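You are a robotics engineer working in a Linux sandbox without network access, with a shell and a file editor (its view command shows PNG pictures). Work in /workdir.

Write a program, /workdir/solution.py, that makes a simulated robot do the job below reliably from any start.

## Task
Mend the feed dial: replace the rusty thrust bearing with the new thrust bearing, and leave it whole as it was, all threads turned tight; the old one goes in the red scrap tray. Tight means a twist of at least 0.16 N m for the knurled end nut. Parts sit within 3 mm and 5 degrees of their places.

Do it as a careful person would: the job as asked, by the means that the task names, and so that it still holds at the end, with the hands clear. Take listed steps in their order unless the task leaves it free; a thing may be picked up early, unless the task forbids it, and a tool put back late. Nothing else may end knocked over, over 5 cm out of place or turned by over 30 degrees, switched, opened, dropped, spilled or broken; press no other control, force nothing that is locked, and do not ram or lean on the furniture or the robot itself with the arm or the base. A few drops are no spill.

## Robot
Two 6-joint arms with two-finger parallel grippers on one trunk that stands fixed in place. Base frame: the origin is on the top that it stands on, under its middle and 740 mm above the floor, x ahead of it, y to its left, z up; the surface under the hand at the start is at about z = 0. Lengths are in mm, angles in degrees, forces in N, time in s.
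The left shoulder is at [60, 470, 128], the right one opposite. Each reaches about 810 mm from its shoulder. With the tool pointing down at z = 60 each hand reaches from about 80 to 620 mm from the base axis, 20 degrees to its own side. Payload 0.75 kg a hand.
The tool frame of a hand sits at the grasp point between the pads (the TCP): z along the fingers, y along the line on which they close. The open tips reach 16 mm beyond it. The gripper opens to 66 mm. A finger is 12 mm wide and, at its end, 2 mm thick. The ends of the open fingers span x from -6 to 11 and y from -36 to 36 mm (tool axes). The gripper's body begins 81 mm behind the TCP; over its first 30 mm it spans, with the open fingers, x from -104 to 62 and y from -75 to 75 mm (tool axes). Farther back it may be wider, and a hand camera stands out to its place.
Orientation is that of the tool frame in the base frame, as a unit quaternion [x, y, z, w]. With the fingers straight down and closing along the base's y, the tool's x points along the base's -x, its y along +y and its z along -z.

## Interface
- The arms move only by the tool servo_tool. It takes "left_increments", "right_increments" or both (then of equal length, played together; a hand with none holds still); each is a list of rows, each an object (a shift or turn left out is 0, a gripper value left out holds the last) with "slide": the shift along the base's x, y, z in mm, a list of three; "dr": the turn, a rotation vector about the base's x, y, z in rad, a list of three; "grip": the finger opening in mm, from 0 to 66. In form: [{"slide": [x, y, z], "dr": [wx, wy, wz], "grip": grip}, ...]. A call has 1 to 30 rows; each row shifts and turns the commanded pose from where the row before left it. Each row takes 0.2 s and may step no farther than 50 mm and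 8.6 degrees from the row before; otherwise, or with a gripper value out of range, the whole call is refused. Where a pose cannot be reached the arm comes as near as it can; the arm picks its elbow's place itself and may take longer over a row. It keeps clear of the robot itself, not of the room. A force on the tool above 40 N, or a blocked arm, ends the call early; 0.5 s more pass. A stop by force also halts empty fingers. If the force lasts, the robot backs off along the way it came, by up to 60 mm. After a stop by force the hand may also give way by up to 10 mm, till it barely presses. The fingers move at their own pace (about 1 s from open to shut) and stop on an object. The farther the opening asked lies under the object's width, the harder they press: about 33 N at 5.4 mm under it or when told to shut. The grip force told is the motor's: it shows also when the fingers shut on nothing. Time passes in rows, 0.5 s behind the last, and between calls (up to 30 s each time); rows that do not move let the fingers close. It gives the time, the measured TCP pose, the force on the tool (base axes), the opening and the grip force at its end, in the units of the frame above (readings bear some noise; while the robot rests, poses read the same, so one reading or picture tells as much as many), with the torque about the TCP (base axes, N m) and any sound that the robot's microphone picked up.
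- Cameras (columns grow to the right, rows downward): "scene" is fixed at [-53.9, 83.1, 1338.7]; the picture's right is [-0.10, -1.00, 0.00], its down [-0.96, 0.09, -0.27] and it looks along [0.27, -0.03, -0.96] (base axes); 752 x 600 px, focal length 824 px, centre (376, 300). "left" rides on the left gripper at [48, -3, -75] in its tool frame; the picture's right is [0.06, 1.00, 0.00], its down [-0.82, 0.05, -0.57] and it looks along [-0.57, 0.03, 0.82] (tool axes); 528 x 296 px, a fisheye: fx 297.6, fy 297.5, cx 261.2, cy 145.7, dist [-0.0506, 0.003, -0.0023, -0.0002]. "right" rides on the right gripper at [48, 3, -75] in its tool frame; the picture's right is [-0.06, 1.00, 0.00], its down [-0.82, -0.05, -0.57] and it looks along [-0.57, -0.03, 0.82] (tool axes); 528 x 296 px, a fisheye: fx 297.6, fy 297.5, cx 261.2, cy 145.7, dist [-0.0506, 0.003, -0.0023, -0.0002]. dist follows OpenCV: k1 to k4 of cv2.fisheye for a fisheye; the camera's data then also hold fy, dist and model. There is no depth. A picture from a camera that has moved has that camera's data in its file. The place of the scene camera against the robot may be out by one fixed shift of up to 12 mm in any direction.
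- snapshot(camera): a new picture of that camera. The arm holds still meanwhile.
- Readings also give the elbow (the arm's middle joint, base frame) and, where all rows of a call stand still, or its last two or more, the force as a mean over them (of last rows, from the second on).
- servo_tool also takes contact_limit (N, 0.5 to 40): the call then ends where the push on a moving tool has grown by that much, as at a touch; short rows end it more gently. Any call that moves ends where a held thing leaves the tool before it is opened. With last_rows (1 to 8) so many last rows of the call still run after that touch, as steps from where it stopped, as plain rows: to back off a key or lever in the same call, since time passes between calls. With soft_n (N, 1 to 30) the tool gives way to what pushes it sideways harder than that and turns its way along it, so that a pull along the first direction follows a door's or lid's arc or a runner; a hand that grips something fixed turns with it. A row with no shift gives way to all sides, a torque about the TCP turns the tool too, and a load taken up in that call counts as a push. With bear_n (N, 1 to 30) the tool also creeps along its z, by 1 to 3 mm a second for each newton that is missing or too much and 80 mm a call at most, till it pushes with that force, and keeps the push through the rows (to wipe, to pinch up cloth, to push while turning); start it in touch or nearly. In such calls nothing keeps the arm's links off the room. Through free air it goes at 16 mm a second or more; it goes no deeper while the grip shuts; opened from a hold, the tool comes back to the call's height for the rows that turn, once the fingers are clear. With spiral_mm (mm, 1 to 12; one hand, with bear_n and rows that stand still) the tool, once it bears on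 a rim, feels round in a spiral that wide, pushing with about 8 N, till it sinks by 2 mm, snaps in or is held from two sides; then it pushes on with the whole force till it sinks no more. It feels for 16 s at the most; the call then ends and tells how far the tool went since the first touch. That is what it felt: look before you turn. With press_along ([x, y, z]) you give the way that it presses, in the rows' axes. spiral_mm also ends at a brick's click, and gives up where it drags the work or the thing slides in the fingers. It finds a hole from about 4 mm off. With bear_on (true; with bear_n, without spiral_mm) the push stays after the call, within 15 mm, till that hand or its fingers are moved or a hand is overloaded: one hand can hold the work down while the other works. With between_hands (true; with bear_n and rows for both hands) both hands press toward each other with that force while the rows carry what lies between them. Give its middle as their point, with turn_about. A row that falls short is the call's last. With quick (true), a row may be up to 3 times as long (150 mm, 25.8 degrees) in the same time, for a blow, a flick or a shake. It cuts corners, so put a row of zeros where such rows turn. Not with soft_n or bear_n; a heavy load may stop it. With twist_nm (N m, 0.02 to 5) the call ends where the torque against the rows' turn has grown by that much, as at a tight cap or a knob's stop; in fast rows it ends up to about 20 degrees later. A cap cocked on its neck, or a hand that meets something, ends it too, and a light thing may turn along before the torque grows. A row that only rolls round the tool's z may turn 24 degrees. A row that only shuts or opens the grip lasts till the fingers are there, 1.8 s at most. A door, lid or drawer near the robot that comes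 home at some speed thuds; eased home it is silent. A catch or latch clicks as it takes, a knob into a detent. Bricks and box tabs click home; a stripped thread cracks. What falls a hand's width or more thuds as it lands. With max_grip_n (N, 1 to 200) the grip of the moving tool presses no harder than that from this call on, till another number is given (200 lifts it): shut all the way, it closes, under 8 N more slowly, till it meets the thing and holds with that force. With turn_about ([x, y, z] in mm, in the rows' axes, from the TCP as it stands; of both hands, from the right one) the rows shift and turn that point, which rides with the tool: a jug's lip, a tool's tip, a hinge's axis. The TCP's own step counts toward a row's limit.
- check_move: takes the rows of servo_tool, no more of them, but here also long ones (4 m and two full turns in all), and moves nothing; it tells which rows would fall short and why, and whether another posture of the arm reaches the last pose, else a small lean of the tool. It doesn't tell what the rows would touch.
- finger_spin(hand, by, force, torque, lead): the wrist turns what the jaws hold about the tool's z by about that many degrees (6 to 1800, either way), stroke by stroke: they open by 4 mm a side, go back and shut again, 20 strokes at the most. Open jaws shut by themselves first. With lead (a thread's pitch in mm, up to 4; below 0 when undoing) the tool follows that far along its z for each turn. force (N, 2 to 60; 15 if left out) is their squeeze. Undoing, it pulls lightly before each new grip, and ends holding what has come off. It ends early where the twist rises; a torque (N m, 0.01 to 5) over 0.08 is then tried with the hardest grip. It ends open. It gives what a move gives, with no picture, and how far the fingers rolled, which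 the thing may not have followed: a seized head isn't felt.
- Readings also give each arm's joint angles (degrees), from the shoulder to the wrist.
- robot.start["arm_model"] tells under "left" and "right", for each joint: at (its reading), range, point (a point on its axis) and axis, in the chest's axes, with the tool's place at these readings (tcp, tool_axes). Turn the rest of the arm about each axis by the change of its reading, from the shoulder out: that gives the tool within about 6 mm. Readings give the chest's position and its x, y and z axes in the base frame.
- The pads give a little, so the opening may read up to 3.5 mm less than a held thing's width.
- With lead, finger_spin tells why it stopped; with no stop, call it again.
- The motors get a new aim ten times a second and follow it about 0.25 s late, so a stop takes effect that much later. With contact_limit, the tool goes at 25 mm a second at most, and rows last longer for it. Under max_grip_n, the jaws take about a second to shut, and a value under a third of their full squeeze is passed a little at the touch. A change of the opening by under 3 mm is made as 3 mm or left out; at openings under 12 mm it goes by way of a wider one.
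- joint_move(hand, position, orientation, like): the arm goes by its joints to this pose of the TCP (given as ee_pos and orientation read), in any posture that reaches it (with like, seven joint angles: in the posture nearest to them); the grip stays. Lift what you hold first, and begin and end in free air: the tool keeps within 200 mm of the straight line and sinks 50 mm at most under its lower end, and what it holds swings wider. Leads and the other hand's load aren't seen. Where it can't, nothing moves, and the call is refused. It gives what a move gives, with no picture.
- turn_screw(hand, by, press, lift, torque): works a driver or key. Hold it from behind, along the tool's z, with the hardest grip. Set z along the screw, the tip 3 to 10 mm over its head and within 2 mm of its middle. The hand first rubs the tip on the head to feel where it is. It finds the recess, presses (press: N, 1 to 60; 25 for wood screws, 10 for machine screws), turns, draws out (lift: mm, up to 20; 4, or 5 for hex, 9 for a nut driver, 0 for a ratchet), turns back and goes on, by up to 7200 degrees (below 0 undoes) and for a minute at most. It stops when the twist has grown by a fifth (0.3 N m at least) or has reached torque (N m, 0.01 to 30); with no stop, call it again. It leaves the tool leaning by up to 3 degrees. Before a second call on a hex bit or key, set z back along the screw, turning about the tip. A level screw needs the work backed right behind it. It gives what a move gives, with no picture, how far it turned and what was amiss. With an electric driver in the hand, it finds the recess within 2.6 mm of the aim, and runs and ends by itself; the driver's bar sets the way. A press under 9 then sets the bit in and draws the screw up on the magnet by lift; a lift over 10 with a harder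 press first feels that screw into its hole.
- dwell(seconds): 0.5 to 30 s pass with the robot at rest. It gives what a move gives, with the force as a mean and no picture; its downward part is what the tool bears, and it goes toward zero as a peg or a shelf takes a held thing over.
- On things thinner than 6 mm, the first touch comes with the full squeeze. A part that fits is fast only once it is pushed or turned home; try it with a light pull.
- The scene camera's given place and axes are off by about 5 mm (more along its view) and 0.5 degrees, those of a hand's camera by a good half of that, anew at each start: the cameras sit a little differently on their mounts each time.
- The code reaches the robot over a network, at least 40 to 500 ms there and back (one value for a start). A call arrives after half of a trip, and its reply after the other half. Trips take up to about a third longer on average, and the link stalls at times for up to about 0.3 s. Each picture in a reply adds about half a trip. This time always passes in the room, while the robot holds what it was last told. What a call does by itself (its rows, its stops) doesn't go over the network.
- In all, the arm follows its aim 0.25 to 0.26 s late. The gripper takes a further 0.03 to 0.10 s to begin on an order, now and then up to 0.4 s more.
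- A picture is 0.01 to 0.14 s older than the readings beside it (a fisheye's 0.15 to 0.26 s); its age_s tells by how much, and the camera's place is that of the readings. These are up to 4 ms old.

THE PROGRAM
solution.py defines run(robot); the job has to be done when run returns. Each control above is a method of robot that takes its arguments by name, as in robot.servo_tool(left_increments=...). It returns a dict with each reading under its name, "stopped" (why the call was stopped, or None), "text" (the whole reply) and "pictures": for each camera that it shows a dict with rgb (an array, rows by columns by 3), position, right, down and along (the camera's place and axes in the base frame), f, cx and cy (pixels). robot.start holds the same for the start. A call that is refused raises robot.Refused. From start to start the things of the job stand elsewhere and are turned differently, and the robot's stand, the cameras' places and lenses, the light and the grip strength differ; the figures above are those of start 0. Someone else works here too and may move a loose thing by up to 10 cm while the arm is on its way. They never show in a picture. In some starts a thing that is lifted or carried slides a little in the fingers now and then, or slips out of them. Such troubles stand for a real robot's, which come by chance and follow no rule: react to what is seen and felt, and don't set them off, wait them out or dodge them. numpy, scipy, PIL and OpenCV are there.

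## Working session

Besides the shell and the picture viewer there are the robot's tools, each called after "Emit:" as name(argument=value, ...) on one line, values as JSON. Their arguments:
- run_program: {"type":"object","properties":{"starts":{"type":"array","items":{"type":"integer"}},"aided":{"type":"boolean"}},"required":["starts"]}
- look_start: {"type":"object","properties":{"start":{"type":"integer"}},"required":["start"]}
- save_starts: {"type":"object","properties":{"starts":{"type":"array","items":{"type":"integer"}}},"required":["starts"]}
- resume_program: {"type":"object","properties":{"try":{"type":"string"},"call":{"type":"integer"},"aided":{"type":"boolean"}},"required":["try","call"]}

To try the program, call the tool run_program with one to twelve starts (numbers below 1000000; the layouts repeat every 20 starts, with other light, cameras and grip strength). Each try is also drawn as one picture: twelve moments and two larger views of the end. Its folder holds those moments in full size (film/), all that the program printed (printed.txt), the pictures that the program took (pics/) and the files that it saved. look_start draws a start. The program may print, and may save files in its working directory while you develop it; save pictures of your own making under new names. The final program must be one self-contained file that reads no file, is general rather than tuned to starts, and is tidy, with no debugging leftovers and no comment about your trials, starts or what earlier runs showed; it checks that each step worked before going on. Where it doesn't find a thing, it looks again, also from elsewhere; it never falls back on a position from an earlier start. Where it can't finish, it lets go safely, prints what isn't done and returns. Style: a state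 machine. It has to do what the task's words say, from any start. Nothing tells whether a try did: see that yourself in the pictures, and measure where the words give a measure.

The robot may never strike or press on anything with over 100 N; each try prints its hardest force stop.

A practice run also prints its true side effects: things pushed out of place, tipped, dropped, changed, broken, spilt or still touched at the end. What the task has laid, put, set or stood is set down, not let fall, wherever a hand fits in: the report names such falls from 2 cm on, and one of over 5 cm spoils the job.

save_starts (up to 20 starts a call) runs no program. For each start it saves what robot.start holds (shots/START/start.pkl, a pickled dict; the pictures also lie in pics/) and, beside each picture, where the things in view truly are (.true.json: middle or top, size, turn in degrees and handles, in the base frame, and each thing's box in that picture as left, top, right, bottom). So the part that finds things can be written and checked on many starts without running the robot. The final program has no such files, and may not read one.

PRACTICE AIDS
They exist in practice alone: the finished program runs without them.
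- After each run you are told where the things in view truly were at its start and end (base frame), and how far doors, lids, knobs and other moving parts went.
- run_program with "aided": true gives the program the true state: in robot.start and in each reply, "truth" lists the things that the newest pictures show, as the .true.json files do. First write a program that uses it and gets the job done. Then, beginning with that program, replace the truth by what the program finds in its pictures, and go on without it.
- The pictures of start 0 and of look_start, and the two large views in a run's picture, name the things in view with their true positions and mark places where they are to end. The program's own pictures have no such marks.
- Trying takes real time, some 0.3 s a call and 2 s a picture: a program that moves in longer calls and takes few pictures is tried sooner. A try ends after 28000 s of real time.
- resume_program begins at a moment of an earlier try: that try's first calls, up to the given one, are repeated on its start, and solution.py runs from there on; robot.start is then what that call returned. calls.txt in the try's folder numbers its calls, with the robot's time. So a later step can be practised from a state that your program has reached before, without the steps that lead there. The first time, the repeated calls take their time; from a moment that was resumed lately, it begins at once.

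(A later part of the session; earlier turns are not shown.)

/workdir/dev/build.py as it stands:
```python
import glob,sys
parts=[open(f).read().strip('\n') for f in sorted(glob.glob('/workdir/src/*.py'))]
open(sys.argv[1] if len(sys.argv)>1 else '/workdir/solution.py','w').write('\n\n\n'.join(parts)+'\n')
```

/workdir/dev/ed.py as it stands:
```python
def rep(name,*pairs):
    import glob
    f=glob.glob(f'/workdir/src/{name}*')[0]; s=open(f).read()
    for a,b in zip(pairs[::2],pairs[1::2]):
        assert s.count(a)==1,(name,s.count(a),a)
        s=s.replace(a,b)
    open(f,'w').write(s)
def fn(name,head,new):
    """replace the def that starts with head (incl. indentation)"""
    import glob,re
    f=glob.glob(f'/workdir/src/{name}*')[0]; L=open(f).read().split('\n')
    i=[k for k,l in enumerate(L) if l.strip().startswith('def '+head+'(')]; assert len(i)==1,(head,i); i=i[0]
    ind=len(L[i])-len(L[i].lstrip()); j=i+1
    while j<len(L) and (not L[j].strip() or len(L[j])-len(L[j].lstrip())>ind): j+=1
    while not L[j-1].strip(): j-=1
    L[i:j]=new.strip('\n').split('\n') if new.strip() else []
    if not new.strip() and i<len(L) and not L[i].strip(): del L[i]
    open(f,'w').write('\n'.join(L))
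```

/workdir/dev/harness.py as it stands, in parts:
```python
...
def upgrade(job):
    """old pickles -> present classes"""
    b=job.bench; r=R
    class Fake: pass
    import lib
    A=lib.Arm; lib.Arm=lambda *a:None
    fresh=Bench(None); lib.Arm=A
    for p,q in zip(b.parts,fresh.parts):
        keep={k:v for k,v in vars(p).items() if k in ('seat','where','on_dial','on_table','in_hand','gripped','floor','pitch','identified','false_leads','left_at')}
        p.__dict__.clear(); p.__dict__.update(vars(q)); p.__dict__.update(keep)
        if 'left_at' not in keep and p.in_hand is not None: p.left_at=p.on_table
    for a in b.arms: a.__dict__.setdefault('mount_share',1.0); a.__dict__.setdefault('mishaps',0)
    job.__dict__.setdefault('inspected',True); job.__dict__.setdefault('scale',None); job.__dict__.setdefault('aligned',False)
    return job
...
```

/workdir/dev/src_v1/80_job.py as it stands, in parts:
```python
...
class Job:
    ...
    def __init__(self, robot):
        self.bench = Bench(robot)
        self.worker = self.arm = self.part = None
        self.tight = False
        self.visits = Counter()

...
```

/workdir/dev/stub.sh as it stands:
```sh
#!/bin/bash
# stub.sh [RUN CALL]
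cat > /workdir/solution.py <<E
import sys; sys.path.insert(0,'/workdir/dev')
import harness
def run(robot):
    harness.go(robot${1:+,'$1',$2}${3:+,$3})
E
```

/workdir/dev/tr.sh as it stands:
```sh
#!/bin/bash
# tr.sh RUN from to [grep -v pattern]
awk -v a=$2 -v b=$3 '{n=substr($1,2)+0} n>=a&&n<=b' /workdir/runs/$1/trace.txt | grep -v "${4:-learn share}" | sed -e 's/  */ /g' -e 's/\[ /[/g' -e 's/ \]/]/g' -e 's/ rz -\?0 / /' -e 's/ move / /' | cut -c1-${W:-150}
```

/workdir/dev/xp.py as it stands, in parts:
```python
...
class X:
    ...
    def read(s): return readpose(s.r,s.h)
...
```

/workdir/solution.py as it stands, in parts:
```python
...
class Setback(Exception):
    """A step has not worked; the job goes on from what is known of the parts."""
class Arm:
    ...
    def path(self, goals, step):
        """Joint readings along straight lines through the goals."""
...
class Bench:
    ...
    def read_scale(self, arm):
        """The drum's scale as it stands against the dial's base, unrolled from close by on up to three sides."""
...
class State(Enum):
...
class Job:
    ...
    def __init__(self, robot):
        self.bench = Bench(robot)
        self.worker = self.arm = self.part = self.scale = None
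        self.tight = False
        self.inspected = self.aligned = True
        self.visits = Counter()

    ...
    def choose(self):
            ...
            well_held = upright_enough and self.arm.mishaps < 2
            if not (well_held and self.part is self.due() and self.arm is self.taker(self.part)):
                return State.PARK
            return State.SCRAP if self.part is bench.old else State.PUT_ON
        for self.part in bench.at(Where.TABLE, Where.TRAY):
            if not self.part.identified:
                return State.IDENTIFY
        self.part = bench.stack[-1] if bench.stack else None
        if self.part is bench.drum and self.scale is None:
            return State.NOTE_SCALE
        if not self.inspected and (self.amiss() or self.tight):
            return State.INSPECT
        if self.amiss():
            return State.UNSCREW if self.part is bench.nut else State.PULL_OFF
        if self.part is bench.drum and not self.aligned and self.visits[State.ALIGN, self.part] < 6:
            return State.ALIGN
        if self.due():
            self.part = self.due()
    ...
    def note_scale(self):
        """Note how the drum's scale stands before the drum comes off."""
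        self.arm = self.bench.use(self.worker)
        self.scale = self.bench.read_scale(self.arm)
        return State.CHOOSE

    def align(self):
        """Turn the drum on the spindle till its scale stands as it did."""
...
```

Emit:
run_program(starts=[314,315,317,319,320,321,322,323,324,325,326,327])

```text
start 314: the program ran to its end; ended at 1060 s after 649 calls; force stops 0; side effects: none; picture: runs/039_start314/film.png
truly, at the start (base frame, mm): new thrust bearing middle [262.0, -106.0, 6.0], turned 51.0 degrees; graduated drum middle [370.0, -130.0, 93.0], turned -90.0 degrees; black lock ring middle [370.0, -130.0, 110.0], turned -90.0 degrees; ball crank middle [370.0, -136.0, 143.0], turned -90.0 degrees; knurled end nut middle [370.0, -130.0, 144.0], turned -90.0 degrees; rusty thrust bearing middle [370.0, -130.0, 76.0], turned -90.0 degrees; red scrap tray top [424.0, 95.0, 4.0], turned -157.0 degrees; yellow center drill middle [310.0, 459.0, 30.0], turned -90.0 degrees; green countersink middle [309.0, 403.0, 30.0], turned -90.0 degrees; red bar stop middle [309.0, 347.0, 30.0], turned -90.0 degrees; bronze reducing sleeve middle [438.0, 459.0, 30.0], turned -90.0 degrees; bronze reducing sleeve middle [438.0, 403.0, 30.0], turned -90.0 degrees; tooling board middle [355.0, 375.0, 15.0], turned -90.0 degrees; blue twist drill middle [300.0, 291.0, 30.0], turned -90.0 degrees; bronze reducing sleeve middle [438.0, 347.0, 30.0], turned -90.0 degrees; bronze reducing sleeve middle [438.0, 291.0, 30.0], turned -90.0 degrees
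truly, at the end (base frame, mm): new thrust bearing middle [370.0, -130.0, 76.0], turned -39.0 degrees; graduated drum middle [370.0, -130.0, 93.0], turned -90.0 degrees; black lock ring middle [370.0, -130.0, 110.0], turned -90.0 degrees; ball crank middle [370.0, -136.0, 143.0], turned -90.0 degrees; knurled end nut middle [370.0, -130.0, 144.0], turned 0.0 degrees; rusty thrust bearing middle [423.0, 96.0, 10.0], turned -1.0 degrees; red scrap tray top [424.0, 95.0, 4.0], turned -157.0 degrees; green countersink middle [309.0, 403.0, 30.0], turned -90.0 degrees; yellow center drill middle [310.0, 459.0, 30.0], turned -90.0 degrees; red bar stop middle [309.0, 347.0, 30.0], turned -90.0 degrees; blue twist drill middle [300.0, 291.0, 30.0], turned -90.0 degrees; tooling board middle [355.0, 375.0, 15.0], turned -90.0 degrees; bronze reducing sleeve middle [438.0, 403.0, 30.0], turned -90.0 degrees; bronze reducing sleeve middle [438.0, 459.0, 30.0], turned -90.0 degrees
The feed dial has its new bearing, the nut is tight, and the old bearing is in the tray.

start 315: the program ran to its end; ended at 982 s after 642 calls; force stops 0; side effects: none; picture: runs/039_start315/film.png
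truly, at the start (base frame, mm): new thrust bearing middle [269.0, 108.0, 6.0], turned 29.0 degrees; graduated drum middle [320.0, 20.0, 93.0], turned -90.0 degrees; black lock ring middle [320.0, 20.0, 110.0], turned -90.0 degrees; ball crank middle [320.0, 14.0, 143.0], turned -90.0 degrees; knurled end nut middle [320.0, 20.0, 144.0], turned -90.0 degrees; rusty thrust bearing middle [320.0, 20.0, 76.0], turned -90.0 degrees; red scrap tray top [395.0, 181.0, 4.0], turned 69.0 degrees; red scrap tray middle [395.0, 181.0, 13.0], turned -111.0 degrees; blue twist drill middle [250.0, 441.0, 30.0], turned -90.0 degrees; bronze reducing sleeve middle [388.0, 441.0, 30.0], turned -90.0 degrees; red bar stop middle [259.0, 497.0, 30.0], turned -90.0 degrees; bronze reducing sleeve middle [388.0, 497.0, 30.0], turned -90.0 degrees; feed dial leaflet middle [585.0, -29.0, 133.0], turned -89.0 degrees; tooling board middle [305.0, 525.0, 15.0], turned -90.0 degrees
truly, at the end (base frame, mm): graduated drum middle [320.0, 20.0, 93.0], turned -89.0 degrees; black lock ring middle [320.0, 20.0, 110.0], turned -90.0 degrees; ball crank middle [320.0, 14.0, 143.0], turned -90.0 degrees; knurled end nut middle [320.0, 20.0, 144.0], turned 45.0 degrees; rusty thrust bearing middle [396.0, 183.0, 10.0], turned -60.0 degrees; red scrap tray top [395.0, 181.0, 4.0], turned 69.0 degrees; blue twist drill middle [250.0, 441.0, 30.0], turned -90.0 degrees; bronze reducing sleeve middle [388.0, 441.0, 30.0], turned -90.0 degrees; bronze reducing sleeve middle [388.0, 497.0, 30.0], turned -90.0 degrees; tooling board middle [305.0, 525.0, 15.0], turned -90.0 degrees; bronze reducing sleeve middle [388.0, 553.0, 30.0], turned -90.0 degrees; red scrap tray middle [395.0, 181.0,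 13.0], turned -111.0 degrees
The feed dial has its new bearing, the nut is tight, and the old bearing is in the tray.

start 317: the program ran to its end; ended at 1095 s after 759 calls; force stops 0; side effects: none; picture: runs/039_start317/film.png
truly, at the start (base frame, mm): new thrust bearing middle [463.0, -43.0, 6.0], turned -151.0 degrees; graduated drum middle [370.0, -130.0, 93.0], turned -90.0 degrees; black lock ring middle [370.0, -130.0, 110.0], turned -90.0 degrees; ball crank middle [370.0, -136.0, 143.0], turned -90.0 degrees; knurled end nut middle [370.0, -130.0, 144.0], turned -90.0 degrees; rusty thrust bearing middle [370.0, -130.0, 76.0], turned -90.0 degrees; red scrap tray top [442.0, 112.0, 4.0], turned 68.0 degrees; yellow center drill middle [310.0, 459.0, 30.0], turned -90.0 degrees; green countersink middle [309.0, 403.0, 30.0], turned -90.0 degrees; red bar stop middle [309.0, 347.0, 30.0], turned -90.0 degrees; bronze reducing sleeve middle [438.0, 459.0, 30.0], turned -90.0 degrees; bronze reducing sleeve middle [438.0, 403.0, 30.0], turned -90.0 degrees; tooling board middle [355.0, 375.0, 15.0], turned -90.0 degrees; bronze reducing sleeve middle [438.0, 347.0, 30.0], turned -90.0 degrees; blue twist drill middle [300.0, 291.0, 30.0], turned -90.0 degrees; bronze reducing sleeve middle [438.0, 291.0, 30.0], turned -90.0 degrees
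truly, at the end (base frame, mm): new thrust bearing middle [370.0, -130.0, 76.0], turned -179.0 degrees; graduated drum middle [370.0, -130.0, 93.0], turned -91.0 degrees; black lock ring middle [370.0, -130.0, 110.0], turned -91.0 degrees; ball crank middle [370.0, -136.0, 143.0], turned -91.0 degrees; knurled end nut middle [370.0, -130.0, 144.0], turned -1.0 degrees; rusty thrust bearing middle [441.0, 113.0, 10.0], turned -30.0 degrees; red scrap tray top [442.0, 112.0, 4.0], turned 68.0 degrees; green countersink middle [309.0, 403.0, 30.0], turned -90.0 degrees; yellow center drill middle [310.0, 459.0, 30.0], turned -90.0 degrees; red bar stop middle [309.0, 347.0, 30.0], turned -90.0 degrees; blue twist drill middle [300.0, 291.0, 30.0], turned -90.0 degrees; tooling board middle [355.0, 375.0, 15.0], turned -90.0 degrees; bronze reducing sleeve middle [438.0, 459.0, 30.0], turned -90.0 degrees; bronze reducing sleeve middle [438.0, 291.0, 30.0], turned -90.0 degrees
PULL_OFF: the crank has slipped out of the fingers
PICK_UP: the end nut has slipped out of the fingers
The feed dial has its new bearing, the nut is tight, and the old bearing is in the tray.

start 319: the program ran to its end; ended at 1060 s after 672 calls; force stops 0; side effects: none; picture: runs/039_start319/film.png
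truly, at the start (base frame, mm): new thrust bearing middle [293.0, 19.0, 6.0], turned 177.0 degrees; graduated drum middle [370.0, -80.0, 93.0], turned -90.0 degrees; black lock ring middle [370.0, -80.0, 110.0], turned -90.0 degrees; ball crank middle [370.0, -86.0, 143.0], turned -90.0 degrees; knurled end nut middle [370.0, -80.0, 144.0], turned -90.0 degrees; red scrap tray top [241.0, 165.0, 4.0], turned -45.0 degrees; red scrap tray middle [241.0, 165.0, 13.0], turned 135.0 degrees; blue twist drill middle [300.0, 341.0, 30.0], turned -90.0 degrees; feed dial leaflet middle [572.0, -136.0, 133.0], turned -99.0 degrees; bronze reducing sleeve middle [438.0, 341.0, 30.0], turned -90.0 degrees; red bar stop middle [309.0, 397.0, 30.0], turned -90.0 degrees; bronze reducing sleeve middle [438.0, 397.0, 30.0], turned -90.0 degrees
truly, at the end (base frame, mm): graduated drum middle [370.0, -80.0, 93.0], turned -90.0 degrees; black lock ring middle [370.0, -80.0, 110.0], turned -90.0 degrees; ball crank middle [370.0, -86.0, 143.0], turned -90.0 degrees; knurled end nut middle [370.0, -80.0, 144.0], turned 3.0 degrees; rusty thrust bearing middle [241.0, 167.0, 10.0], turned -119.0 degrees; red scrap tray top [241.0, 165.0, 4.0], turned -45.0 degrees; green countersink middle [309.0, 453.0, 30.0], turned -90.0 degrees; red bar stop middle [309.0, 397.0, 30.0], turned -90.0 degrees; blue twist drill middle [300.0, 341.0, 30.0], turned -90.0 degrees; tooling board middle [355.0, 425.0, 15.0], turned -90.0 degrees; bronze reducing sleeve middle [438.0, 453.0, 30.0], turned -90.0 degrees; bronze reducing sleeve middle [438.0, 397.0, 30.0], turned -90.0 degrees; bronze reducing sleeve middle [438.0, 509.0, 30.0], turned -90.0 degrees; bronze reducing sleeve middle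 [438.0, 341.0, 30.0], turned -90.0 degrees; red scrap tray middle [241.0, 165.0, 13.0], turned 135.0 degrees
The feed dial has its new bearing, the nut is tight, and the old bearing is in the tray.

start 320: the program ran to its end; ended at 1234 s after 752 calls; force stops 0; side effects: none; picture: runs/039_start320/film.png
truly, at the start (base frame, mm): new thrust bearing middle [262.0, -99.0, 6.0], turned 177.0 degrees; graduated drum middle [370.0, -30.0, 93.0], turned -90.0 degrees; black lock ring middle [370.0, -30.0, 110.0], turned -90.0 degrees; ball crank middle [370.0, -36.0, 143.0], turned -90.0 degrees; knurled end nut middle [370.0, -30.0, 144.0], turned -90.0 degrees; red scrap tray top [402.0, 232.0, 4.0], turned 7.0 degrees; red scrap tray middle [402.0, 232.0, 13.0], turned -173.0 degrees; feed dial leaflet middle [568.0, -98.0, 133.0], turned -103.0 degrees; blue twist drill middle [300.0, 391.0, 30.0], turned -90.0 degrees; bronze reducing sleeve middle [438.0, 391.0, 30.0], turned -90.0 degrees
truly, at the end (base frame, mm): graduated drum middle [370.0, -30.0, 93.0], turned -90.0 degrees; black lock ring middle [370.0, -30.0, 110.0], turned -90.0 degrees; ball crank middle [370.0, -36.0, 143.0], turned -90.0 degrees; knurled end nut middle [370.0, -30.0, 144.0], turned 138.0 degrees; rusty thrust bearing middle [405.0, 232.0, 10.0], turned -55.0 degrees; red scrap tray top [402.0, 232.0, 4.0], turned 7.0 degrees; red bar stop middle [309.0, 447.0, 30.0], turned -90.0 degrees; blue twist drill middle [300.0, 391.0, 30.0], turned -90.0 degrees; green countersink middle [309.0, 503.0, 30.0], turned -90.0 degrees; yellow center drill middle [310.0, 559.0, 30.0], turned -90.0 degrees; tooling board middle [355.0, 475.0, 15.0],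 turned -90.0 degrees; bronze reducing sleeve middle [438.0, 447.0, 30.0], turned -90.0 degrees; bronze reducing sleeve middle [438.0, 391.0, 30.0], turned -90.0 degrees; bronze reducing sleeve middle [438.0, 503.0, 30.0], turned -90.0 degrees; bronze reducing sleeve middle [438.0, 559.0, 30.0], turned -90.0 degrees; red scrap tray middle [402.0, 232.0, 13.0], turned -173.0 degrees
PARK: the crank has slipped out of the fingers
The feed dial has its new bearing, the nut is tight, and the old bearing is in the tray.

start 321: the program ran to its end; ended at 1057 s after 647 calls; force stops 0; side effects: none; picture: runs/039_start321/film.png
truly, at the start (base frame, mm): new thrust bearing middle [191.0, -11.0, 6.0], turned 87.0 degrees; graduated drum middle [370.0, -30.0, 93.0], turned -90.0 degrees; black lock ring middle [370.0, -30.0, 110.0], turned -90.0 degrees; ball crank middle [370.0, -36.0, 143.0], turned -90.0 degrees; knurled end nut middle [370.0, -30.0, 144.0], turned -90.0 degrees; red scrap tray top [359.0, 223.0, 4.0], turned 84.0 degrees; red scrap tray middle [359.0, 223.0, 13.0], turned -96.0 degrees; feed dial leaflet middle [588.0, -138.0, 133.0], turned -93.0 degrees; blue twist drill middle [300.0, 391.0, 30.0], turned -90.0 degrees; bronze reducing sleeve middle [438.0, 391.0, 30.0], turned -90.0 degrees; red bar stop middle [309.0, 447.0, 30.0], turned -90.0 degrees
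truly, at the end (base frame, mm): graduated drum middle [370.0, -30.0, 93.0], turned -90.0 degrees; black lock ring middle [370.0, -30.0, 110.0], turned -90.0 degrees; ball crank middle [370.0, -36.0, 143.0], turned -90.0 degrees; knurled end nut middle [370.0, -30.0, 144.0], turned 6.0 degrees; rusty thrust bearing middle [356.0, 224.0, 10.0], turned -15.0 degrees; red scrap tray top [359.0, 223.0, 4.0], turned 84.0 degrees; red bar stop middle [309.0, 447.0, 30.0], turned -90.0 degrees; blue twist drill middle [300.0, 391.0, 30.0], turned -90.0 degrees; green countersink middle [309.0, 503.0, 30.0], turned -90.0 degrees; yellow center drill middle [311.0, 559.0, 30.0], turned -90.0 degrees; tooling board middle [355.0, 475.0, 15.0], turned -90.0 degrees; bronze reducing sleeve middle [438.0, 447.0, 30.0], turned -90.0 degrees; bronze reducing sleeve middle [438.0, 391.0, 30.0], turned -90.0 degrees; bronze reducing sleeve middle [438.0, 503.0, 30.0], turned -90.0 degrees; bronze reducing sleeve middle [438.0, 559.0, 30.0], turned -90.0 degrees; red scrap tray middle [359.0, 223.0, 13.0], turned -96.0 degrees
The feed dial has its new bearing, the nut is tight, and the old bearing is in the tray.

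start 322: the program ran to its end; ended at 966 s after 674 calls; force stops 0; side effects: none; picture: runs/039_start322/film.png
truly, at the start (base frame, mm): new thrust bearing middle [170.0, -87.0, 6.0], turned -46.0 degrees; graduated drum middle [370.0, -130.0, 93.0], turned -90.0 degrees; black lock ring middle [370.0, -130.0, 110.0], turned -90.0 degrees; ball crank middle [370.0, -136.0, 143.0], turned -90.0 degrees; knurled end nut middle [370.0, -130.0, 144.0], turned -90.0 degrees; rusty thrust bearing middle [370.0, -130.0, 76.0], turned -90.0 degrees; red scrap tray top [388.0, 58.0, 4.0], turned 96.0 degrees; yellow center drill middle [310.0, 459.0, 30.0], turned -90.0 degrees; green countersink middle [309.0, 403.0, 30.0], turned -90.0 degrees; red bar stop middle [309.0, 347.0, 30.0], turned -90.0 degrees; bronze reducing sleeve middle [438.0, 459.0, 30.0], turned -90.0 degrees; bronze reducing sleeve middle [438.0, 403.0, 30.0], turned -90.0 degrees; tooling board middle [355.0, 375.0, 15.0], turned -90.0 degrees; blue twist drill middle [300.0, 291.0, 30.0], turned -90.0 degrees; bronze reducing sleeve middle [438.0, 347.0, 30.0], turned -90.0 degrees; bronze reducing sleeve middle [438.0, 291.0, 30.0], turned -90.0 degrees
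truly, at the end (base frame, mm): graduated drum middle [370.0, -130.0, 93.0], turned -90.0 degrees; black lock ring middle [370.0, -130.0, 110.0], turned -91.0 degrees; ball crank middle [370.0, -136.0, 143.0], turned -90.0 degrees; knurled end nut middle [370.0, -130.0, 144.0], turned 2.0 degrees; rusty thrust bearing middle [388.0, 60.0, 10.0], turned -30.0 degrees; red scrap tray top [388.0, 58.0, 4.0], turned 96.0 degrees; green countersink middle [309.0, 403.0, 30.0], turned -90.0 degrees; yellow center drill middle [310.0, 459.0, 30.0], turned -90.0 degrees; red bar stop middle [309.0, 347.0, 30.0], turned -90.0 degrees; blue twist drill middle [300.0, 291.0, 30.0], turned -90.0 degrees; tooling board middle [355.0, 375.0, 15.0], turned -90.0 degrees; bronze reducing sleeve middle [438.0, 403.0, 30.0], turned -90.0 degrees; bronze reducing sleeve middle [438.0, 347.0, 30.0], turned -90.0 degrees; bronze reducing sleeve middle [438.0, 291.0, 30.0], turned -90.0 degrees
The feed dial has its new bearing, the nut is tight, and the old bearing is in the tray.

start 323: the program ran to its end; ended at 1074 s after 714 calls; force stops 0; side effects: none; picture: runs/039_start323/film.png
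truly, at the start (base frame, mm): new thrust bearing middle [378.0, -165.0, 6.0], turned -58.0 degrees; graduated drum middle [370.0, -30.0, 93.0], turned -90.0 degrees; black lock ring middle [370.0, -30.0, 110.0], turned -90.0 degrees; ball crank middle [370.0, -36.0, 143.0], turned -90.0 degrees; knurled end nut middle [370.0, -30.0, 144.0], turned -90.0 degrees; red scrap tray top [341.0, 164.0, 4.0], turned 71.0 degrees; red scrap tray middle [341.0, 164.0, 13.0], turned -109.0 degrees; feed dial leaflet middle [608.0, -132.0, 133.0], turned -88.0 degrees; blue twist drill middle [300.0, 391.0, 30.0], turned -90.0 degrees
truly, at the end (base frame, mm): graduated drum middle [370.0, -30.0, 93.0], turned -89.0 degrees; black lock ring middle [370.0, -30.0, 110.0], turned -88.0 degrees; ball crank middle [370.0, -36.0, 143.0], turned -90.0 degrees; knurled end nut middle [370.0, -30.0, 144.0], turned 10.0 degrees; rusty thrust bearing middle [339.0, 165.0, 10.0], turned -30.0 degrees; red scrap tray top [341.0, 164.0, 4.0], turned 71.0 degrees; red bar stop middle [309.0, 447.0, 30.0], turned -90.0 degrees; blue twist drill middle [300.0, 391.0, 30.0], turned -90.0 degrees; green countersink middle [309.0, 503.0, 30.0], turned -90.0 degrees; yellow center drill middle [311.0, 559.0, 30.0], turned -90.0 degrees; tooling board middle [355.0, 475.0, 15.0], turned -90.0 degrees; bronze reducing sleeve middle [438.0, 447.0, 30.0], turned -90.0 degrees; bronze reducing sleeve middle [438.0, 391.0, 30.0], turned -90.0 degrees; red scrap tray middle [341.0, 164.0, 13.0], turned -109.0 degrees
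PICK_UP: the drum is not seen where it was
The feed dial has its new bearing, the nut is tight, and the old bearing is in the tray.

start 324: the program ran to its end; ended at 1060 s after 663 calls; force stops 0; side effects: none; picture: runs/039_start324/film.png
truly, at the start (base frame, mm): new thrust bearing middle [109.0, 45.0, 6.0], turned 63.0 degrees; graduated drum middle [320.0, -80.0, 93.0], turned -90.0 degrees; black lock ring middle [320.0, -80.0, 110.0], turned -90.0 degrees; ball crank middle [320.0, -86.0, 143.0], turned -90.0 degrees; knurled end nut middle [320.0, -80.0, 144.0], turned -90.0 degrees; rusty thrust bearing middle [320.0, -80.0, 76.0], turned -90.0 degrees; red scrap tray top [341.0, 100.0, 4.0], turned 80.0 degrees; green countersink middle [259.0, 453.0, 30.0], turned -90.0 degrees; yellow center drill middle [261.0, 509.0, 30.0], turned -90.0 degrees; bronze reducing sleeve middle [388.0, 453.0, 30.0], turned -90.0 degrees; red bar stop middle [259.0, 397.0, 30.0], turned -90.0 degrees; bronze reducing sleeve middle [388.0, 509.0, 30.0], turned -90.0 degrees; bronze reducing sleeve middle [388.0, 397.0, 30.0], turned -90.0 degrees; tooling board middle [305.0, 425.0, 15.0], turned -90.0 degrees; blue twist drill middle [250.0, 341.0, 30.0], turned -90.0 degrees; bronze reducing sleeve middle [388.0, 341.0, 30.0], turned -90.0 degrees
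truly, at the end (base frame, mm): graduated drum middle [320.0, -80.0, 93.0], turned -90.0 degrees; black lock ring middle [320.0, -80.0, 110.0], turned -90.0 degrees; ball crank middle [320.0, -86.0, 143.0], turned -90.0 degrees; knurled end nut middle [320.0, -80.0, 144.0], turned -1.0 degrees; rusty thrust bearing middle [340.0, 98.0, 10.0], turned -51.0 degrees; red scrap tray top [341.0, 100.0, 4.0], turned 80.0 degrees; green countersink middle [259.0, 453.0, 30.0], turned -90.0 degrees; red bar stop middle [259.0, 397.0, 30.0], turned -90.0 degrees; yellow center drill middle [261.0, 509.0, 30.0], turned -90.0 degrees; blue twist drill middle [250.0, 341.0, 30.0], turned -90.0 degrees; tooling board middle [305.0, 425.0, 15.0], turned -90.0 degrees; bronze reducing sleeve middle [388.0, 453.0, 30.0], turned -90.0 degrees; bronze reducing sleeve middle [388.0, 397.0, 30.0], turned -90.0 degrees; bronze reducing sleeve middle [388.0, 509.0, 30.0], turned -90.0 degrees; bronze reducing sleeve middle [388.0, 341.0, 30.0], turned -90.0 degrees
PICK_UP: the rusty bearing is not seen where it was
The feed dial has its new bearing, the nut is tight, and the old bearing is in the tray.

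start 325: the program ran to its end; ended at 1070 s after 738 calls; force stops 0; side effects: none; picture: runs/039_start325/film.png
truly, at the start (base frame, mm): new thrust bearing middle [238.0, -106.0, 6.0], turned -114.0 degrees; graduated drum middle [320.0, -180.0, 93.0], turned -90.0 degrees; black lock ring middle [320.0, -180.0, 110.0], turned -90.0 degrees; ball crank middle [320.0, -186.0, 143.0], turned -90.0 degrees; knurled end nut middle [320.0, -180.0, 144.0], turned -90.0 degrees; red scrap tray top [324.0, 84.0, 4.0], turned 78.0 degrees; yellow center drill middle [260.0, 409.0, 30.0], turned -90.0 degrees; bronze reducing sleeve middle [388.0, 409.0, 30.0], turned -90.0 degrees; green countersink middle [259.0, 353.0, 30.0], turned -90.0 degrees; bronze reducing sleeve middle [388.0, 353.0, 30.0], turned -90.0 degrees; red bar stop middle [259.0, 297.0, 30.0], turned -90.0 degrees; tooling board middle [305.0, 325.0, 15.0], turned -90.0 degrees; bronze reducing sleeve middle [388.0, 297.0, 30.0], turned -90.0 degrees; blue twist drill middle [250.0, 241.0, 30.0], turned -90.0 degrees; bronze reducing sleeve middle [388.0, 241.0, 30.0], turned -90.0 degrees; feed dial leaflet middle [617.0, -222.0, 133.0], turned -90.0 degrees
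truly, at the end (base frame, mm): new thrust bearing middle [320.0, -180.0, 76.0], turned 125.0 degrees; graduated drum middle [320.0, -180.0, 93.0], turned -90.0 degrees; black lock ring middle [320.0, -180.0, 110.0], turned -91.0 degrees; ball crank middle [320.0, -186.0, 143.0], turned -90.0 degrees; knurled end nut middle [320.0, -180.0, 144.0], turned -153.0 degrees; rusty thrust bearing middle [322.0, 84.0, 10.0], turned -32.0 degrees; red scrap tray top [324.0, 84.0, 4.0], turned 78.0 degrees; yellow center drill middle [260.0, 409.0, 30.0], turned -90.0 degrees; green countersink middle [259.0, 353.0, 30.0], turned -90.0 degrees; red bar stop middle [259.0, 297.0, 30.0], turned -90.0 degrees; bronze reducing sleeve middle [388.0, 409.0, 30.0], turned -90.0 degrees; bronze reducing sleeve middle [388.0, 353.0, 30.0], turned -90.0 degrees; tooling board middle [305.0, 325.0, 15.0], turned -90.0 degrees; blue twist drill middle [250.0, 241.0, 30.0], turned -90.0 degrees; bronze reducing sleeve middle [388.0, 297.0, 30.0], turned -90.0 degrees; bronze reducing sleeve middle [388.0, 241.0, 30.0], turned -90.0 degrees
PULL_OFF: the rusty bearing has slipped out of the fingers
PICK_UP: the rusty bearing is not seen where it was
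The feed dial has its new bearing, the nut is tight, and the old bearing is in the tray.

start 326: the program ran to its end; ended at 1029 s after 690 calls; force stops 0; side effects: none; picture: runs/039_start326/film.png
truly, at the start (base frame, mm): new thrust bearing middle [375.0, 41.0, 6.0], turned 158.0 degrees; graduated drum middle [370.0, -80.0, 93.0], turned -90.0 degrees; black lock ring middle [370.0, -80.0, 110.0], turned -90.0 degrees; ball crank middle [370.0, -86.0, 143.0], turned -90.0 degrees; knurled end nut middle [370.0, -80.0, 144.0], turned -90.0 degrees; red scrap tray top [214.0, 96.0, 4.0], turned -159.0 degrees; red scrap tray middle [214.0, 96.0, 13.0], turned 21.0 degrees; blue twist drill middle [300.0, 341.0, 30.0], turned -90.0 degrees; feed dial leaflet middle [626.0, -190.0, 133.0], turned -100.0 degrees; bronze reducing sleeve middle [438.0, 341.0, 30.0], turned -90.0 degrees; red bar stop middle [309.0, 397.0, 30.0], turned -90.0 degrees; bronze reducing sleeve middle [438.0, 397.0, 30.0], turned -90.0 degrees
truly, at the end (base frame, mm): new thrust bearing middle [370.0, -80.0, 76.0], turned 29.0 degrees; graduated drum middle [370.0, -80.0, 93.0], turned -90.0 degrees; black lock ring middle [370.0, -80.0, 110.0], turned -90.0 degrees; ball crank middle [370.0, -86.0, 143.0], turned -90.0 degrees; knurled end nut middle [370.0, -80.0, 144.0], turned 2.0 degrees; rusty thrust bearing middle [213.0, 95.0, 10.0], turned -61.0 degrees; red scrap tray top [214.0, 96.0, 4.0], turned -159.0 degrees; green countersink middle [309.0, 453.0, 30.0], turned -90.0 degrees; red bar stop middle [309.0, 397.0, 30.0], turned -90.0 degrees; yellow center drill middle [310.0, 509.0, 30.0], turned -90.0 degrees; blue twist drill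 middle [300.0, 341.0, 30.0], turned -90.0 degrees; tooling board middle [355.0, 425.0, 15.0], turned -90.0 degrees; bronze reducing sleeve middle [438.0, 453.0, 30.0], turned -90.0 degrees; bronze reducing sleeve middle [438.0, 397.0, 30.0], turned -90.0 degrees; bronze reducing sleeve middle [438.0, 509.0, 30.0], turned -90.0 degrees; bronze reducing sleeve middle [438.0, 341.0, 30.0], turned -90.0 degrees
The feed dial has its new bearing, the nut is tight, and the old bearing is in the tray.

start 327: the program ran to its end; ended at 1105 s after 693 calls; force stops 0; side effects: none; picture: runs/039_start327/film.png
truly, at the start (base frame, mm): new thrust bearing middle [175.0, -136.0, 6.0], turned 64.0 degrees; graduated drum middle [320.0, -80.0, 93.0], turned -90.0 degrees; black lock ring middle [320.0, -80.0, 110.0], turned -90.0 degrees; ball crank middle [320.0, -86.0, 143.0], turned -90.0 degrees; knurled end nut middle [320.0, -80.0, 144.0], turned -90.0 degrees; red scrap tray top [297.0, 157.0, 4.0], turned 99.0 degrees; red scrap tray middle [297.0, 157.0, 13.0], turned -81.0 degrees; blue twist drill middle [250.0, 341.0, 30.0], turned -90.0 degrees; bronze reducing sleeve middle [388.0, 341.0, 30.0], turned -90.0 degrees; feed dial leaflet middle [600.0, -26.0, 133.0], turned -88.0 degrees; red bar stop middle [259.0, 397.0, 30.0], turned -90.0 degrees; bronze reducing sleeve middle [388.0, 397.0, 30.0], turned -90.0 degrees
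truly, at the end (base frame, mm): graduated drum middle [320.0, -80.0, 93.0], turned -90.0 degrees; black lock ring middle [320.0, -80.0, 110.0], turned -90.0 degrees; ball crank middle [320.0, -86.0, 143.0], turned -89.0 degrees; knurled end nut middle [320.0, -80.0, 144.0], turned -31.0 degrees; rusty thrust bearing middle [296.0, 158.0, 10.0], turned -30.0 degrees; red scrap tray top [297.0, 157.0, 4.0], turned 99.0 degrees; green countersink middle [259.0, 453.0, 30.0], turned -90.0 degrees; red bar stop middle [259.0, 397.0, 30.0], turned -90.0 degrees; blue twist drill middle [250.0, 341.0, 30.0], turned -90.0 degrees; tooling board middle [305.0, 425.0, 15.0], turned -90.0 degrees; bronze reducing sleeve middle [388.0, 453.0, 30.0], turned -90.0 degrees; bronze reducing sleeve middle [388.0, 397.0, 30.0], turned -90.0 degrees; bronze reducing sleeve middle [388.0, 509.0, 30.0], turned -90.0 degrees; bronze reducing sleeve middle [388.0, 341.0, 30.0], turned -90.0 degrees; red scrap tray middle [297.0, 157.0, 13.0], turned -81.0 degrees
The feed dial has its new bearing, the nut is tight, and the old bearing is in the tray.
```

```bash
cd /workdir && for r in 038_start311 038_start313 038_start310 038_start318; do echo "## $r"; n=$(grep "==== PUT_ON end nut" runs/$r/trace.txt | tail -1 | sed 's/#\([0-9]*\).*/\1/'); W=200 dev/tr.sh $r $n 2000 | grep "on dial end nut\|turn_nut\|====\|torque grew" | sed -e 's/twist_nm.*//' -e 's/the commanded.*//' | cut -c1-130; done; tail -30 runs/039_start320/calls.txt | cut -c1-200
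```

```text
## 038_start311
#559 ==== PUT_ON end nut t 804.8
#582 on dial end nut True z 142.8 yaw 149.8 ([370.0, -80.0, 151.0], 3.0, 0)
#582 ==== TIGHTEN end nut t 831.6
#586 on dial end nut True z 142.2 yaw 149.8 ([370.0, -80.0, 151.0], 3.0, 0)
#598 on dial end nut True z 141.9 yaw 149.8 ([370.0, -80.0, 151.0], 3.0, 0)
#604 r roll turn_nut 30 [0 0 0] rz -299 -> [364.5 -79. 162.8] yaw -97 lean 2.7 F [-1.6, -2.4, 9.1] tw -0.07 w 26.4 {'
#608 on dial end nut True z 141.0 yaw -0.0 ([370.0, -80.0, 150.0], 66.0, 0)
#612 r roll turn_nut 30 [0 0 0] rz -299 -> [364.6 -77.6 161.6] yaw -98 lean 1.2 F [-5.2, -8.1, 5.0] tw -0.05 w 26.4 {'
#616 on dial end nut True z 140.0 yaw -0.0 ([370.0, -80.0, 149.0], 128.0, 0)
#622 r roll turn_nut 30 [0 0 0] rz -299 -> [364.4 -77.8 160.6] yaw -98 lean 2.3 F [-1.3, -2.3, 9.6] tw -0.03 w 26.4 {'
#626 on dial end nut True z 139.2 yaw 0.0 ([370.0, -80.0, 148.0], -173.0, 0)
#629 r roll turn_nut 30 [0 0 0] rz -299 -> [364.5 -77.1 159.7] yaw -98 lean 0.8 F [-9.1, -13.2, -0.4] tw -0.07 w 26.4 {'
#633 on dial end nut True z 138.1 yaw -0.0 ([370.0, -80.0, 147.0], -112.0, 0)
#641 r roll turn_nut 30 [0 0 0] rz -299 -> [364.3 -77.2 161.] yaw -98 lean 1.0 F [1.3, 0.1, -5.8] tw -0.05 w 26.4 {'
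#645 on dial end nut True z 137.1 yaw 0.0 ([370.0, -80.0, 146.0], -53.0, 0)
#649 r roll turn_nut 30 [0 0 0] rz -300 -> [364.5 -77.1 157.5] yaw -97 lean 0.8 F [-7.6, -10.9, -0.4] tw -0.07 w 26.4 {'
#654 on dial end nut True z 136.0 yaw 0.0 ([370.0, -80.0, 145.0], 8.0, 0)
#660 r roll turn_nut 30 [0 0 0] rz -299 -> [364.3 -77.6 157.5] yaw -98 lean 1.0 F [-5.9, -8.1, -10.9] tw -0.05 w 26.4 {'
#664 on dial end nut True z 134.9 yaw 0.0 ([370.0, -80.0, 144.0], 67.0, 0)
#668 note stopped in row 8 (right hand): the torque grew by the amount asked; 
#668 r roll turn_nut 30 [0 0 0] rz -299 -> [364.6 -76.5 157.6] yaw 138 lean 0.3 F [-5.0, -5.6, -2.7] tw 0.31 w 26.4 {'
#672 on dial end nut True z 135.0 yaw 0.0 ([370.0, -80.0, 144.0], 3.0, 0)
#680 note stopped in row 3 (right hand): the torque grew by the amount asked; 
#680 r roll turn_nut 20 [0 0 0] rz -60 -> [364.2 -77. 157.1] yaw -161 lean 0.0 F [-6.1, -7.6, 0.1] tw 0.10 w 26.4 {'
#682 ==== INSPECT end nut t 998.3
#686 on dial end nut True z 135.0 yaw -0.0 ([370.0, -80.0, 144.0], 3.0, 0)
#689 on dial end nut True z 134.7 yaw 0.0 ([370.0, -80.0, 144.0], 3.0, 0)
#692 on dial end nut True z 134.8 yaw 0.0 ([370.0, -80.0, 144.0], 3.0, 0)
#692 ==== FINISH end nut t 1022.9
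## 038_start313
#764 ==== PUT_ON end nut t 1219.9
#788 on dial end nut True z 142.6 yaw -179.8 ([320.0, -180.0, 151.0], -152.0, 0)
#788 ==== TIGHTEN end nut t 1250.8
#792 on dial end nut True z 142.4 yaw -179.8 ([320.0, -180.0, 151.0], -152.0, 0)
#804 on dial end nut True z 142.6 yaw -179.8 ([320.0, -180.0, 151.0], -152.0, 0)
#808 r roll turn_nut 30 [0 0 0] rz -300 -> [326.7 -183.1 163.5] yaw -103 lean 2.4 F [-1.8, -3.9, 10.4] tw -0.06 w 26.5 {'
#812 on dial end nut True z 141.5 yaw -0.0 ([320.0, -180.0, 150.0], -89.0, 0)
#818 r roll turn_nut 30 [0 0 0] rz -300 -> [326.6 -184.6 161.8] yaw -103 lean 1.1 F [-5.3, -6.2, 9.6] tw -0.09 w 26.5 {'
#823 on dial end nut True z 140.5 yaw 0.0 ([320.0, -180.0, 149.0], -28.0, 0)
#827 r roll turn_nut 30 [0 0 0] rz -300 -> [326.4 -183.5 161.2] yaw -103 lean 2.3 F [-1.2, -2.0, 10.3] tw -0.01 w 26.5 {'
#831 on dial end nut True z 139.5 yaw 0.0 ([320.0, -180.0, 148.0], 32.0, 0)
#837 r roll turn_nut 30 [0 0 0] rz -299 -> [326.4 -184.8 162.] yaw -103 lean 1.4 F [0.0, -2.2, -8.2] tw -0.03 w 26.7 {'
#841 on dial end nut True z 138.4 yaw 0.0 ([320.0, -180.0, 147.0], 92.0, 0)
#846 r roll turn_nut 30 [0 0 0] rz -300 -> [326.6 -184.5 160.6] yaw -103 lean 1.3 F [-2.6, -2.2, -7.3] tw -0.00 w 26.7 {'
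#850 on dial end nut True z 137.3 yaw 0.0 ([320.0, -180.0, 146.0], 152.0, 0)
#856 r roll turn_nut 30 [0 0 0] rz -300 -> [326.4 -184.6 160.5] yaw -103 lean 1.6 F [-0.8, -0.5, -6.3] tw -0.04 w 26.5 {'
#860 on dial end nut True z 136.2 yaw 0.0 ([320.0, -180.0, 145.0], -149.0, 0)
#864 r roll turn_nut 30 [0 0 0] rz -299 -> [326.5 -183.8 159.9] yaw -103 lean 1.5 F [-2.4, -2.1, -7.4] tw -0.01 w 26.5 {'
#868 on dial end nut True z 135.3 yaw 0.0 ([320.0, -180.0, 144.0], -88.0, 0)
#872 note stopped in row 7 (right hand): the torque grew by the amount asked; 
#872 r roll turn_nut 30 [0 0 0] rz -300 -> [326.6 -183.1 157.7] yaw 136 lean 0.8 F [-2.6, -1.9, 2.1] tw 0.33 w 26.2 {'
#877 on dial end nut True z 135.1 yaw 0.0 ([320.0, -180.0, 144.0], -148.0, 0)
#881 note stopped in row 3 (right hand): the torque grew by the amount asked; 
#881 r roll turn_nut 20 [0 0 0] rz -60 -> [326.3 -183.3 158.5] yaw -166 lean 0.2 F [-0.1, -0.7, 0.7] tw 0.22 w 26.2 {'
#884 ==== INSPECT end nut t 1415.3
#888 on dial end nut True z 134.6 yaw 0.0 ([320.0, -180.0, 144.0], -151.0, 0)
#891 on dial end nut True z 134.8 yaw 0.0 ([320.0, -180.0, 144.0], -151.0, 0)
#894 on dial end nut True z 134.4 yaw 0.0 ([320.0, -180.0, 144.0], -151.0, 0)
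#894 ==== FINISH end nut t 1438.9
## 038_start310
#579 ==== PUT_ON end nut t 897.9
#605 on dial end nut True z 143.6 yaw 149.4 ([320.0, -30.0, 151.0], -16.0, 0)
#605 ==== TIGHTEN end nut t 931.0
#609 on dial end nut True z 143.0 yaw 149.4 ([320.0, -30.0, 151.0], -16.0, 0)
#625 on dial end nut True z 142.8 yaw 149.4 ([320.0, -30.0, 151.0], -16.0, 0)
#632 r roll turn_nut 30 [0 0 0] rz -300 -> [328.5 -27.4 164.7] yaw -91 lean 2.4 F [-3.9, -6.4, 9.1] tw -0.04 w 26.7 {'
#637 on dial end nut True z 141.8 yaw -0.0 ([320.0, -30.0, 150.0], 42.0, 0)
#640 r roll turn_nut 30 [0 0 0] rz -299 -> [328.5 -26.5 161.5] yaw -91 lean 1.4 F [-6.0, -10.0, 10.1] tw -0.02 w 26.5 {'
#646 on dial end nut True z 140.7 yaw -0.0 ([320.0, -30.0, 149.0], 104.0, 0)
#653 r roll turn_nut 30 [0 0 0] rz -300 -> [328.2 -27.1 162.3] yaw -91 lean 2.6 F [6.0, 8.2, 17.1] tw 0.01 w 26.7 {'
#658 on dial end nut True z 139.7 yaw 0.0 ([320.0, -30.0, 148.0], 162.0, 0)
#661 r roll turn_nut 30 [0 0 0] rz -299 -> [328.8 -27. 162.6] yaw -90 lean 1.5 F [-2.8, -6.9, -0.1] tw -0.03 w 26.5 {'
#666 on dial end nut True z 138.5 yaw -0.0 ([320.0, -30.0, 147.0], -136.0, 0)
#674 r roll turn_nut 30 [0 0 0] rz -299 -> [328.5 -27.1 163.1] yaw -91 lean 1.5 F [1.8, 2.6, -2.3] tw -0.08 w 26.5 {'
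#678 on dial end nut True z 137.5 yaw -0.0 ([320.0, -30.0, 146.0], -77.0, 0)
#681 r roll turn_nut 30 [0 0 0] rz -299 -> [328.7 -25.7 157.7] yaw -90 lean 1.7 F [-6.8, -13.1, -0.2] tw -0.04 w 26.2 {'
#687 on dial end nut True z 136.4 yaw 0.0 ([320.0, -30.0, 145.0], -16.0, 0)
#693 r roll turn_nut 30 [0 0 0] rz -300 -> [328.3 -26.1 158.1] yaw -91 lean 1.4 F [-3.7, -9.1, -12.0] tw -0.05 w 26.2 {'
#697 on dial end nut True z 135.5 yaw 0.0 ([320.0, -30.0, 144.0], 43.0, 0)
#700 note stopped in row 7 (right hand): the torque grew by the amount asked; 
#700 r roll turn_nut 30 [0 0 0] rz -299 -> [328.3 -25.7 157.5] yaw 151 lean 1.0 F [-0.7, -0.3, 1.6] tw 0.35 w 26.2 {'
#704 on dial end nut True z 135.5 yaw 0.0 ([320.0, -30.0, 144.0], -15.0, 0)
#711 note stopped in row 3 (right hand): the torque grew by the amount asked; 
#711 r roll turn_nut 20 [0 0 0] rz -60 -> [328.2 -26. 159.4] yaw -153 lean 0.2 F [-3.7, -4.9, -0.1] tw 0.26 w 26.5 {'
#714 ==== INSPECT end nut t 1114.9
#718 on dial end nut True z 135.2 yaw -0.0 ([320.0, -30.0, 144.0], -18.0, 0)
#721 on dial end nut True z 134.8 yaw -0.0 ([320.0, -30.0, 144.0], -18.0, 0)
#724 on dial end nut True z 135.0 yaw -0.0 ([320.0, -30.0, 144.0], -18.0, 0)
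#724 ==== FINISH end nut t 1140.2
## 038_start318
#608 ==== PUT_ON end nut t 845.4
#632 on dial end nut True z 143.8 yaw 165.1 ([370.0, -30.0, 151.0], 21.0, 0)
#632 ==== TIGHTEN end nut t 871.5
#636 on dial end nut True z 142.4 yaw 165.1 ([370.0, -30.0, 151.0], 21.0, 0)
#646 on dial end nut True z 142.2 yaw 165.1 ([370.0, -30.0, 151.0], 21.0, 0)
#651 r roll turn_nut 30 [0 0 0] rz -300 -> [372.7 -29. 164.] yaw -95 lean 2.3 F [-9.0, -12.9, -0.5] tw -0.04 w 26.9 {'
#655 on dial end nut True z 141.1 yaw 0.0 ([370.0, -30.0, 150.0], 79.0, 0)
#659 r roll turn_nut 30 [0 0 0] rz -300 -> [372.9 -29.3 162.1] yaw -95 lean 1.1 F [6.2, 8.7, 16.0] tw -0.07 w 26.9 {'
#664 on dial end nut True z 140.0 yaw -0.0 ([370.0, -30.0, 149.0], 137.0, 0)
#670 r roll turn_nut 30 [0 0 0] rz -300 -> [373. -29.1 162.4] yaw -96 lean 0.9 F [-7.7, -11.9, -12.7] tw -0.09 w 26.2 {'
#674 on dial end nut True z 138.9 yaw -0.0 ([370.0, -30.0, 148.0], -169.0, 0)
#677 r roll turn_nut 30 [0 0 0] rz -300 -> [373. -29.6 159.2] yaw -95 lean 0.6 F [-9.6, -13.9, 0.7] tw -0.03 w 26.2 {'
#682 on dial end nut True z 138.4 yaw -0.0 ([370.0, -30.0, 147.0], -110.0, 0)
#686 r roll turn_nut 30 [0 0 0] rz -300 -> [373.1 -29.5 159.3] yaw -95 lean 0.7 F [-9.5, -13.5, -11.7] tw -0.06 w 26.2 {'
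#690 on dial end nut True z 137.1 yaw -0.0 ([370.0, -30.0, 146.0], -51.0, 0)
#696 r roll turn_nut 30 [0 0 0] rz -300 -> [372.8 -29.1 161.4] yaw -95 lean 0.7 F [-12.2, -17.8, -12.7] tw -0.07 w 26.2 {'
#700 on dial end nut True z 135.9 yaw 0.0 ([370.0, -30.0, 145.0], 9.0, 0)
#703 r roll turn_nut 30 [0 0 0] rz -300 -> [373.1 -28.7 159.7] yaw -95 lean 0.6 F [-4.2, -6.8, -9.7] tw -0.03 w 26.2 {'
#707 on dial end nut True z 134.9 yaw 0.0 ([370.0, -30.0, 144.0], 70.0, 0)
#710 note stopped in row 6 (right hand): the torque grew by the amount asked; 
#710 r roll turn_nut 30 [0 0 0] rz -300 -> [372.5 -28.4 158.] yaw 158 lean 0.6 F [7.1, 12.0, 6.7] tw 0.35 w 26.2 {'
#714 on dial end nut True z 134.9 yaw 0.0 ([370.0, -30.0, 144.0], 23.0, 0)
#722 note stopped in row 3 (right hand): the torque grew by the amount asked; 
#722 r roll turn_nut 20 [0 0 0] rz -60 -> [371.3 -29.2 158.9] yaw -158 lean 0.2 F [-12.1, -16.3, -10.4] tw 0.33 w 26.9 {'
#725 ==== INSPECT end nut t 1021.7
#729 on dial end nut True z 135.0 yaw -0.0 ([370.0, -30.0, 144.0], 21.0, 0)
#732 on dial end nut True z 134.6 yaw 0.0 ([370.0, -30.0, 144.0], 21.0, 0)
#735 on dial end nut True z 134.6 yaw 0.0 ([370.0, -30.0, 144.0], 21.0, 0)
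#735 ==== FINISH end nut t 1045.8
723 1178.7 s servo_tool
724 1180.8 s servo_tool
725 1182.0 s servo_tool
726 1183.2 s servo_tool
727 1184.2 s servo_tool
728 1185.6 s servo_tool
729 1185.9 s snapshot
730 1187.5 s servo_tool
731 1188.7 s servo_tool
732 1189.9 s servo_tool
733 1191.2 s servo_tool
734 1192.3 s servo_tool
735 1193.7 s servo_tool
736 1194.9 s servo_tool
737 1196.2 s servo_tool
738 1197.3 s servo_tool
739 1199.1 s servo_tool
740 1200.1 s servo_tool
741 1205.1 s servo_tool
742 1206.2 s servo_tool
743 1207.5 s servo_tool
744 1207.8 s snapshot
745 1214.5 s servo_tool
746 1215.4 s servo_tool
747 1215.7 s snapshot
748 1224.1 s servo_tool
749 1225.1 s servo_tool
750 1225.3 s snapshot
751 1233.0 s servo_tool
752 1234.1 s servo_tool
```

```bash
cd /workdir && python - <<'E'
import sys; sys.path.insert(0,'dev')
from ed import *
rep('80','''        self.worker = self.arm = self.part = self.scale = None
''','''        self.worker = self.arm = self.part = None
        self.scale = []  # the drum's, as it stood at first
''','''        if self.part is bench.drum and self.scale is None:
''','''        if self.part is bench.drum and not self.scale and self.visits[State.NOTE_SCALE, self.part] < 3:
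''','''        self.scale = self.bench.read_scale(self.arm)
''','''        self.scale = self.bench.read_scale(self.arm)
        if not self.scale:
            raise Setback("the drum's scale is not made out")
''')
s=open('dev/harness.py').read().replace("setdefault('scale',None)","setdefault('scale',[])"); open('dev/harness.py','w').write(s)
E
python dev/build.py && python dev/names.py solution.py && cp solution.py dev/solution_040.py && dev/stub.sh
```

```text
undefined set()
unused {'give_up', 'inspect', 'survey', 'score', 'tighten', 'unscrew', 'choose', 'identify', 'pull_off', 'put_on', 'pick_up', 'note_scale', 'scrap', 'align', 'search'}
unknown attrs {'T'}
long [] 1997 lines
```

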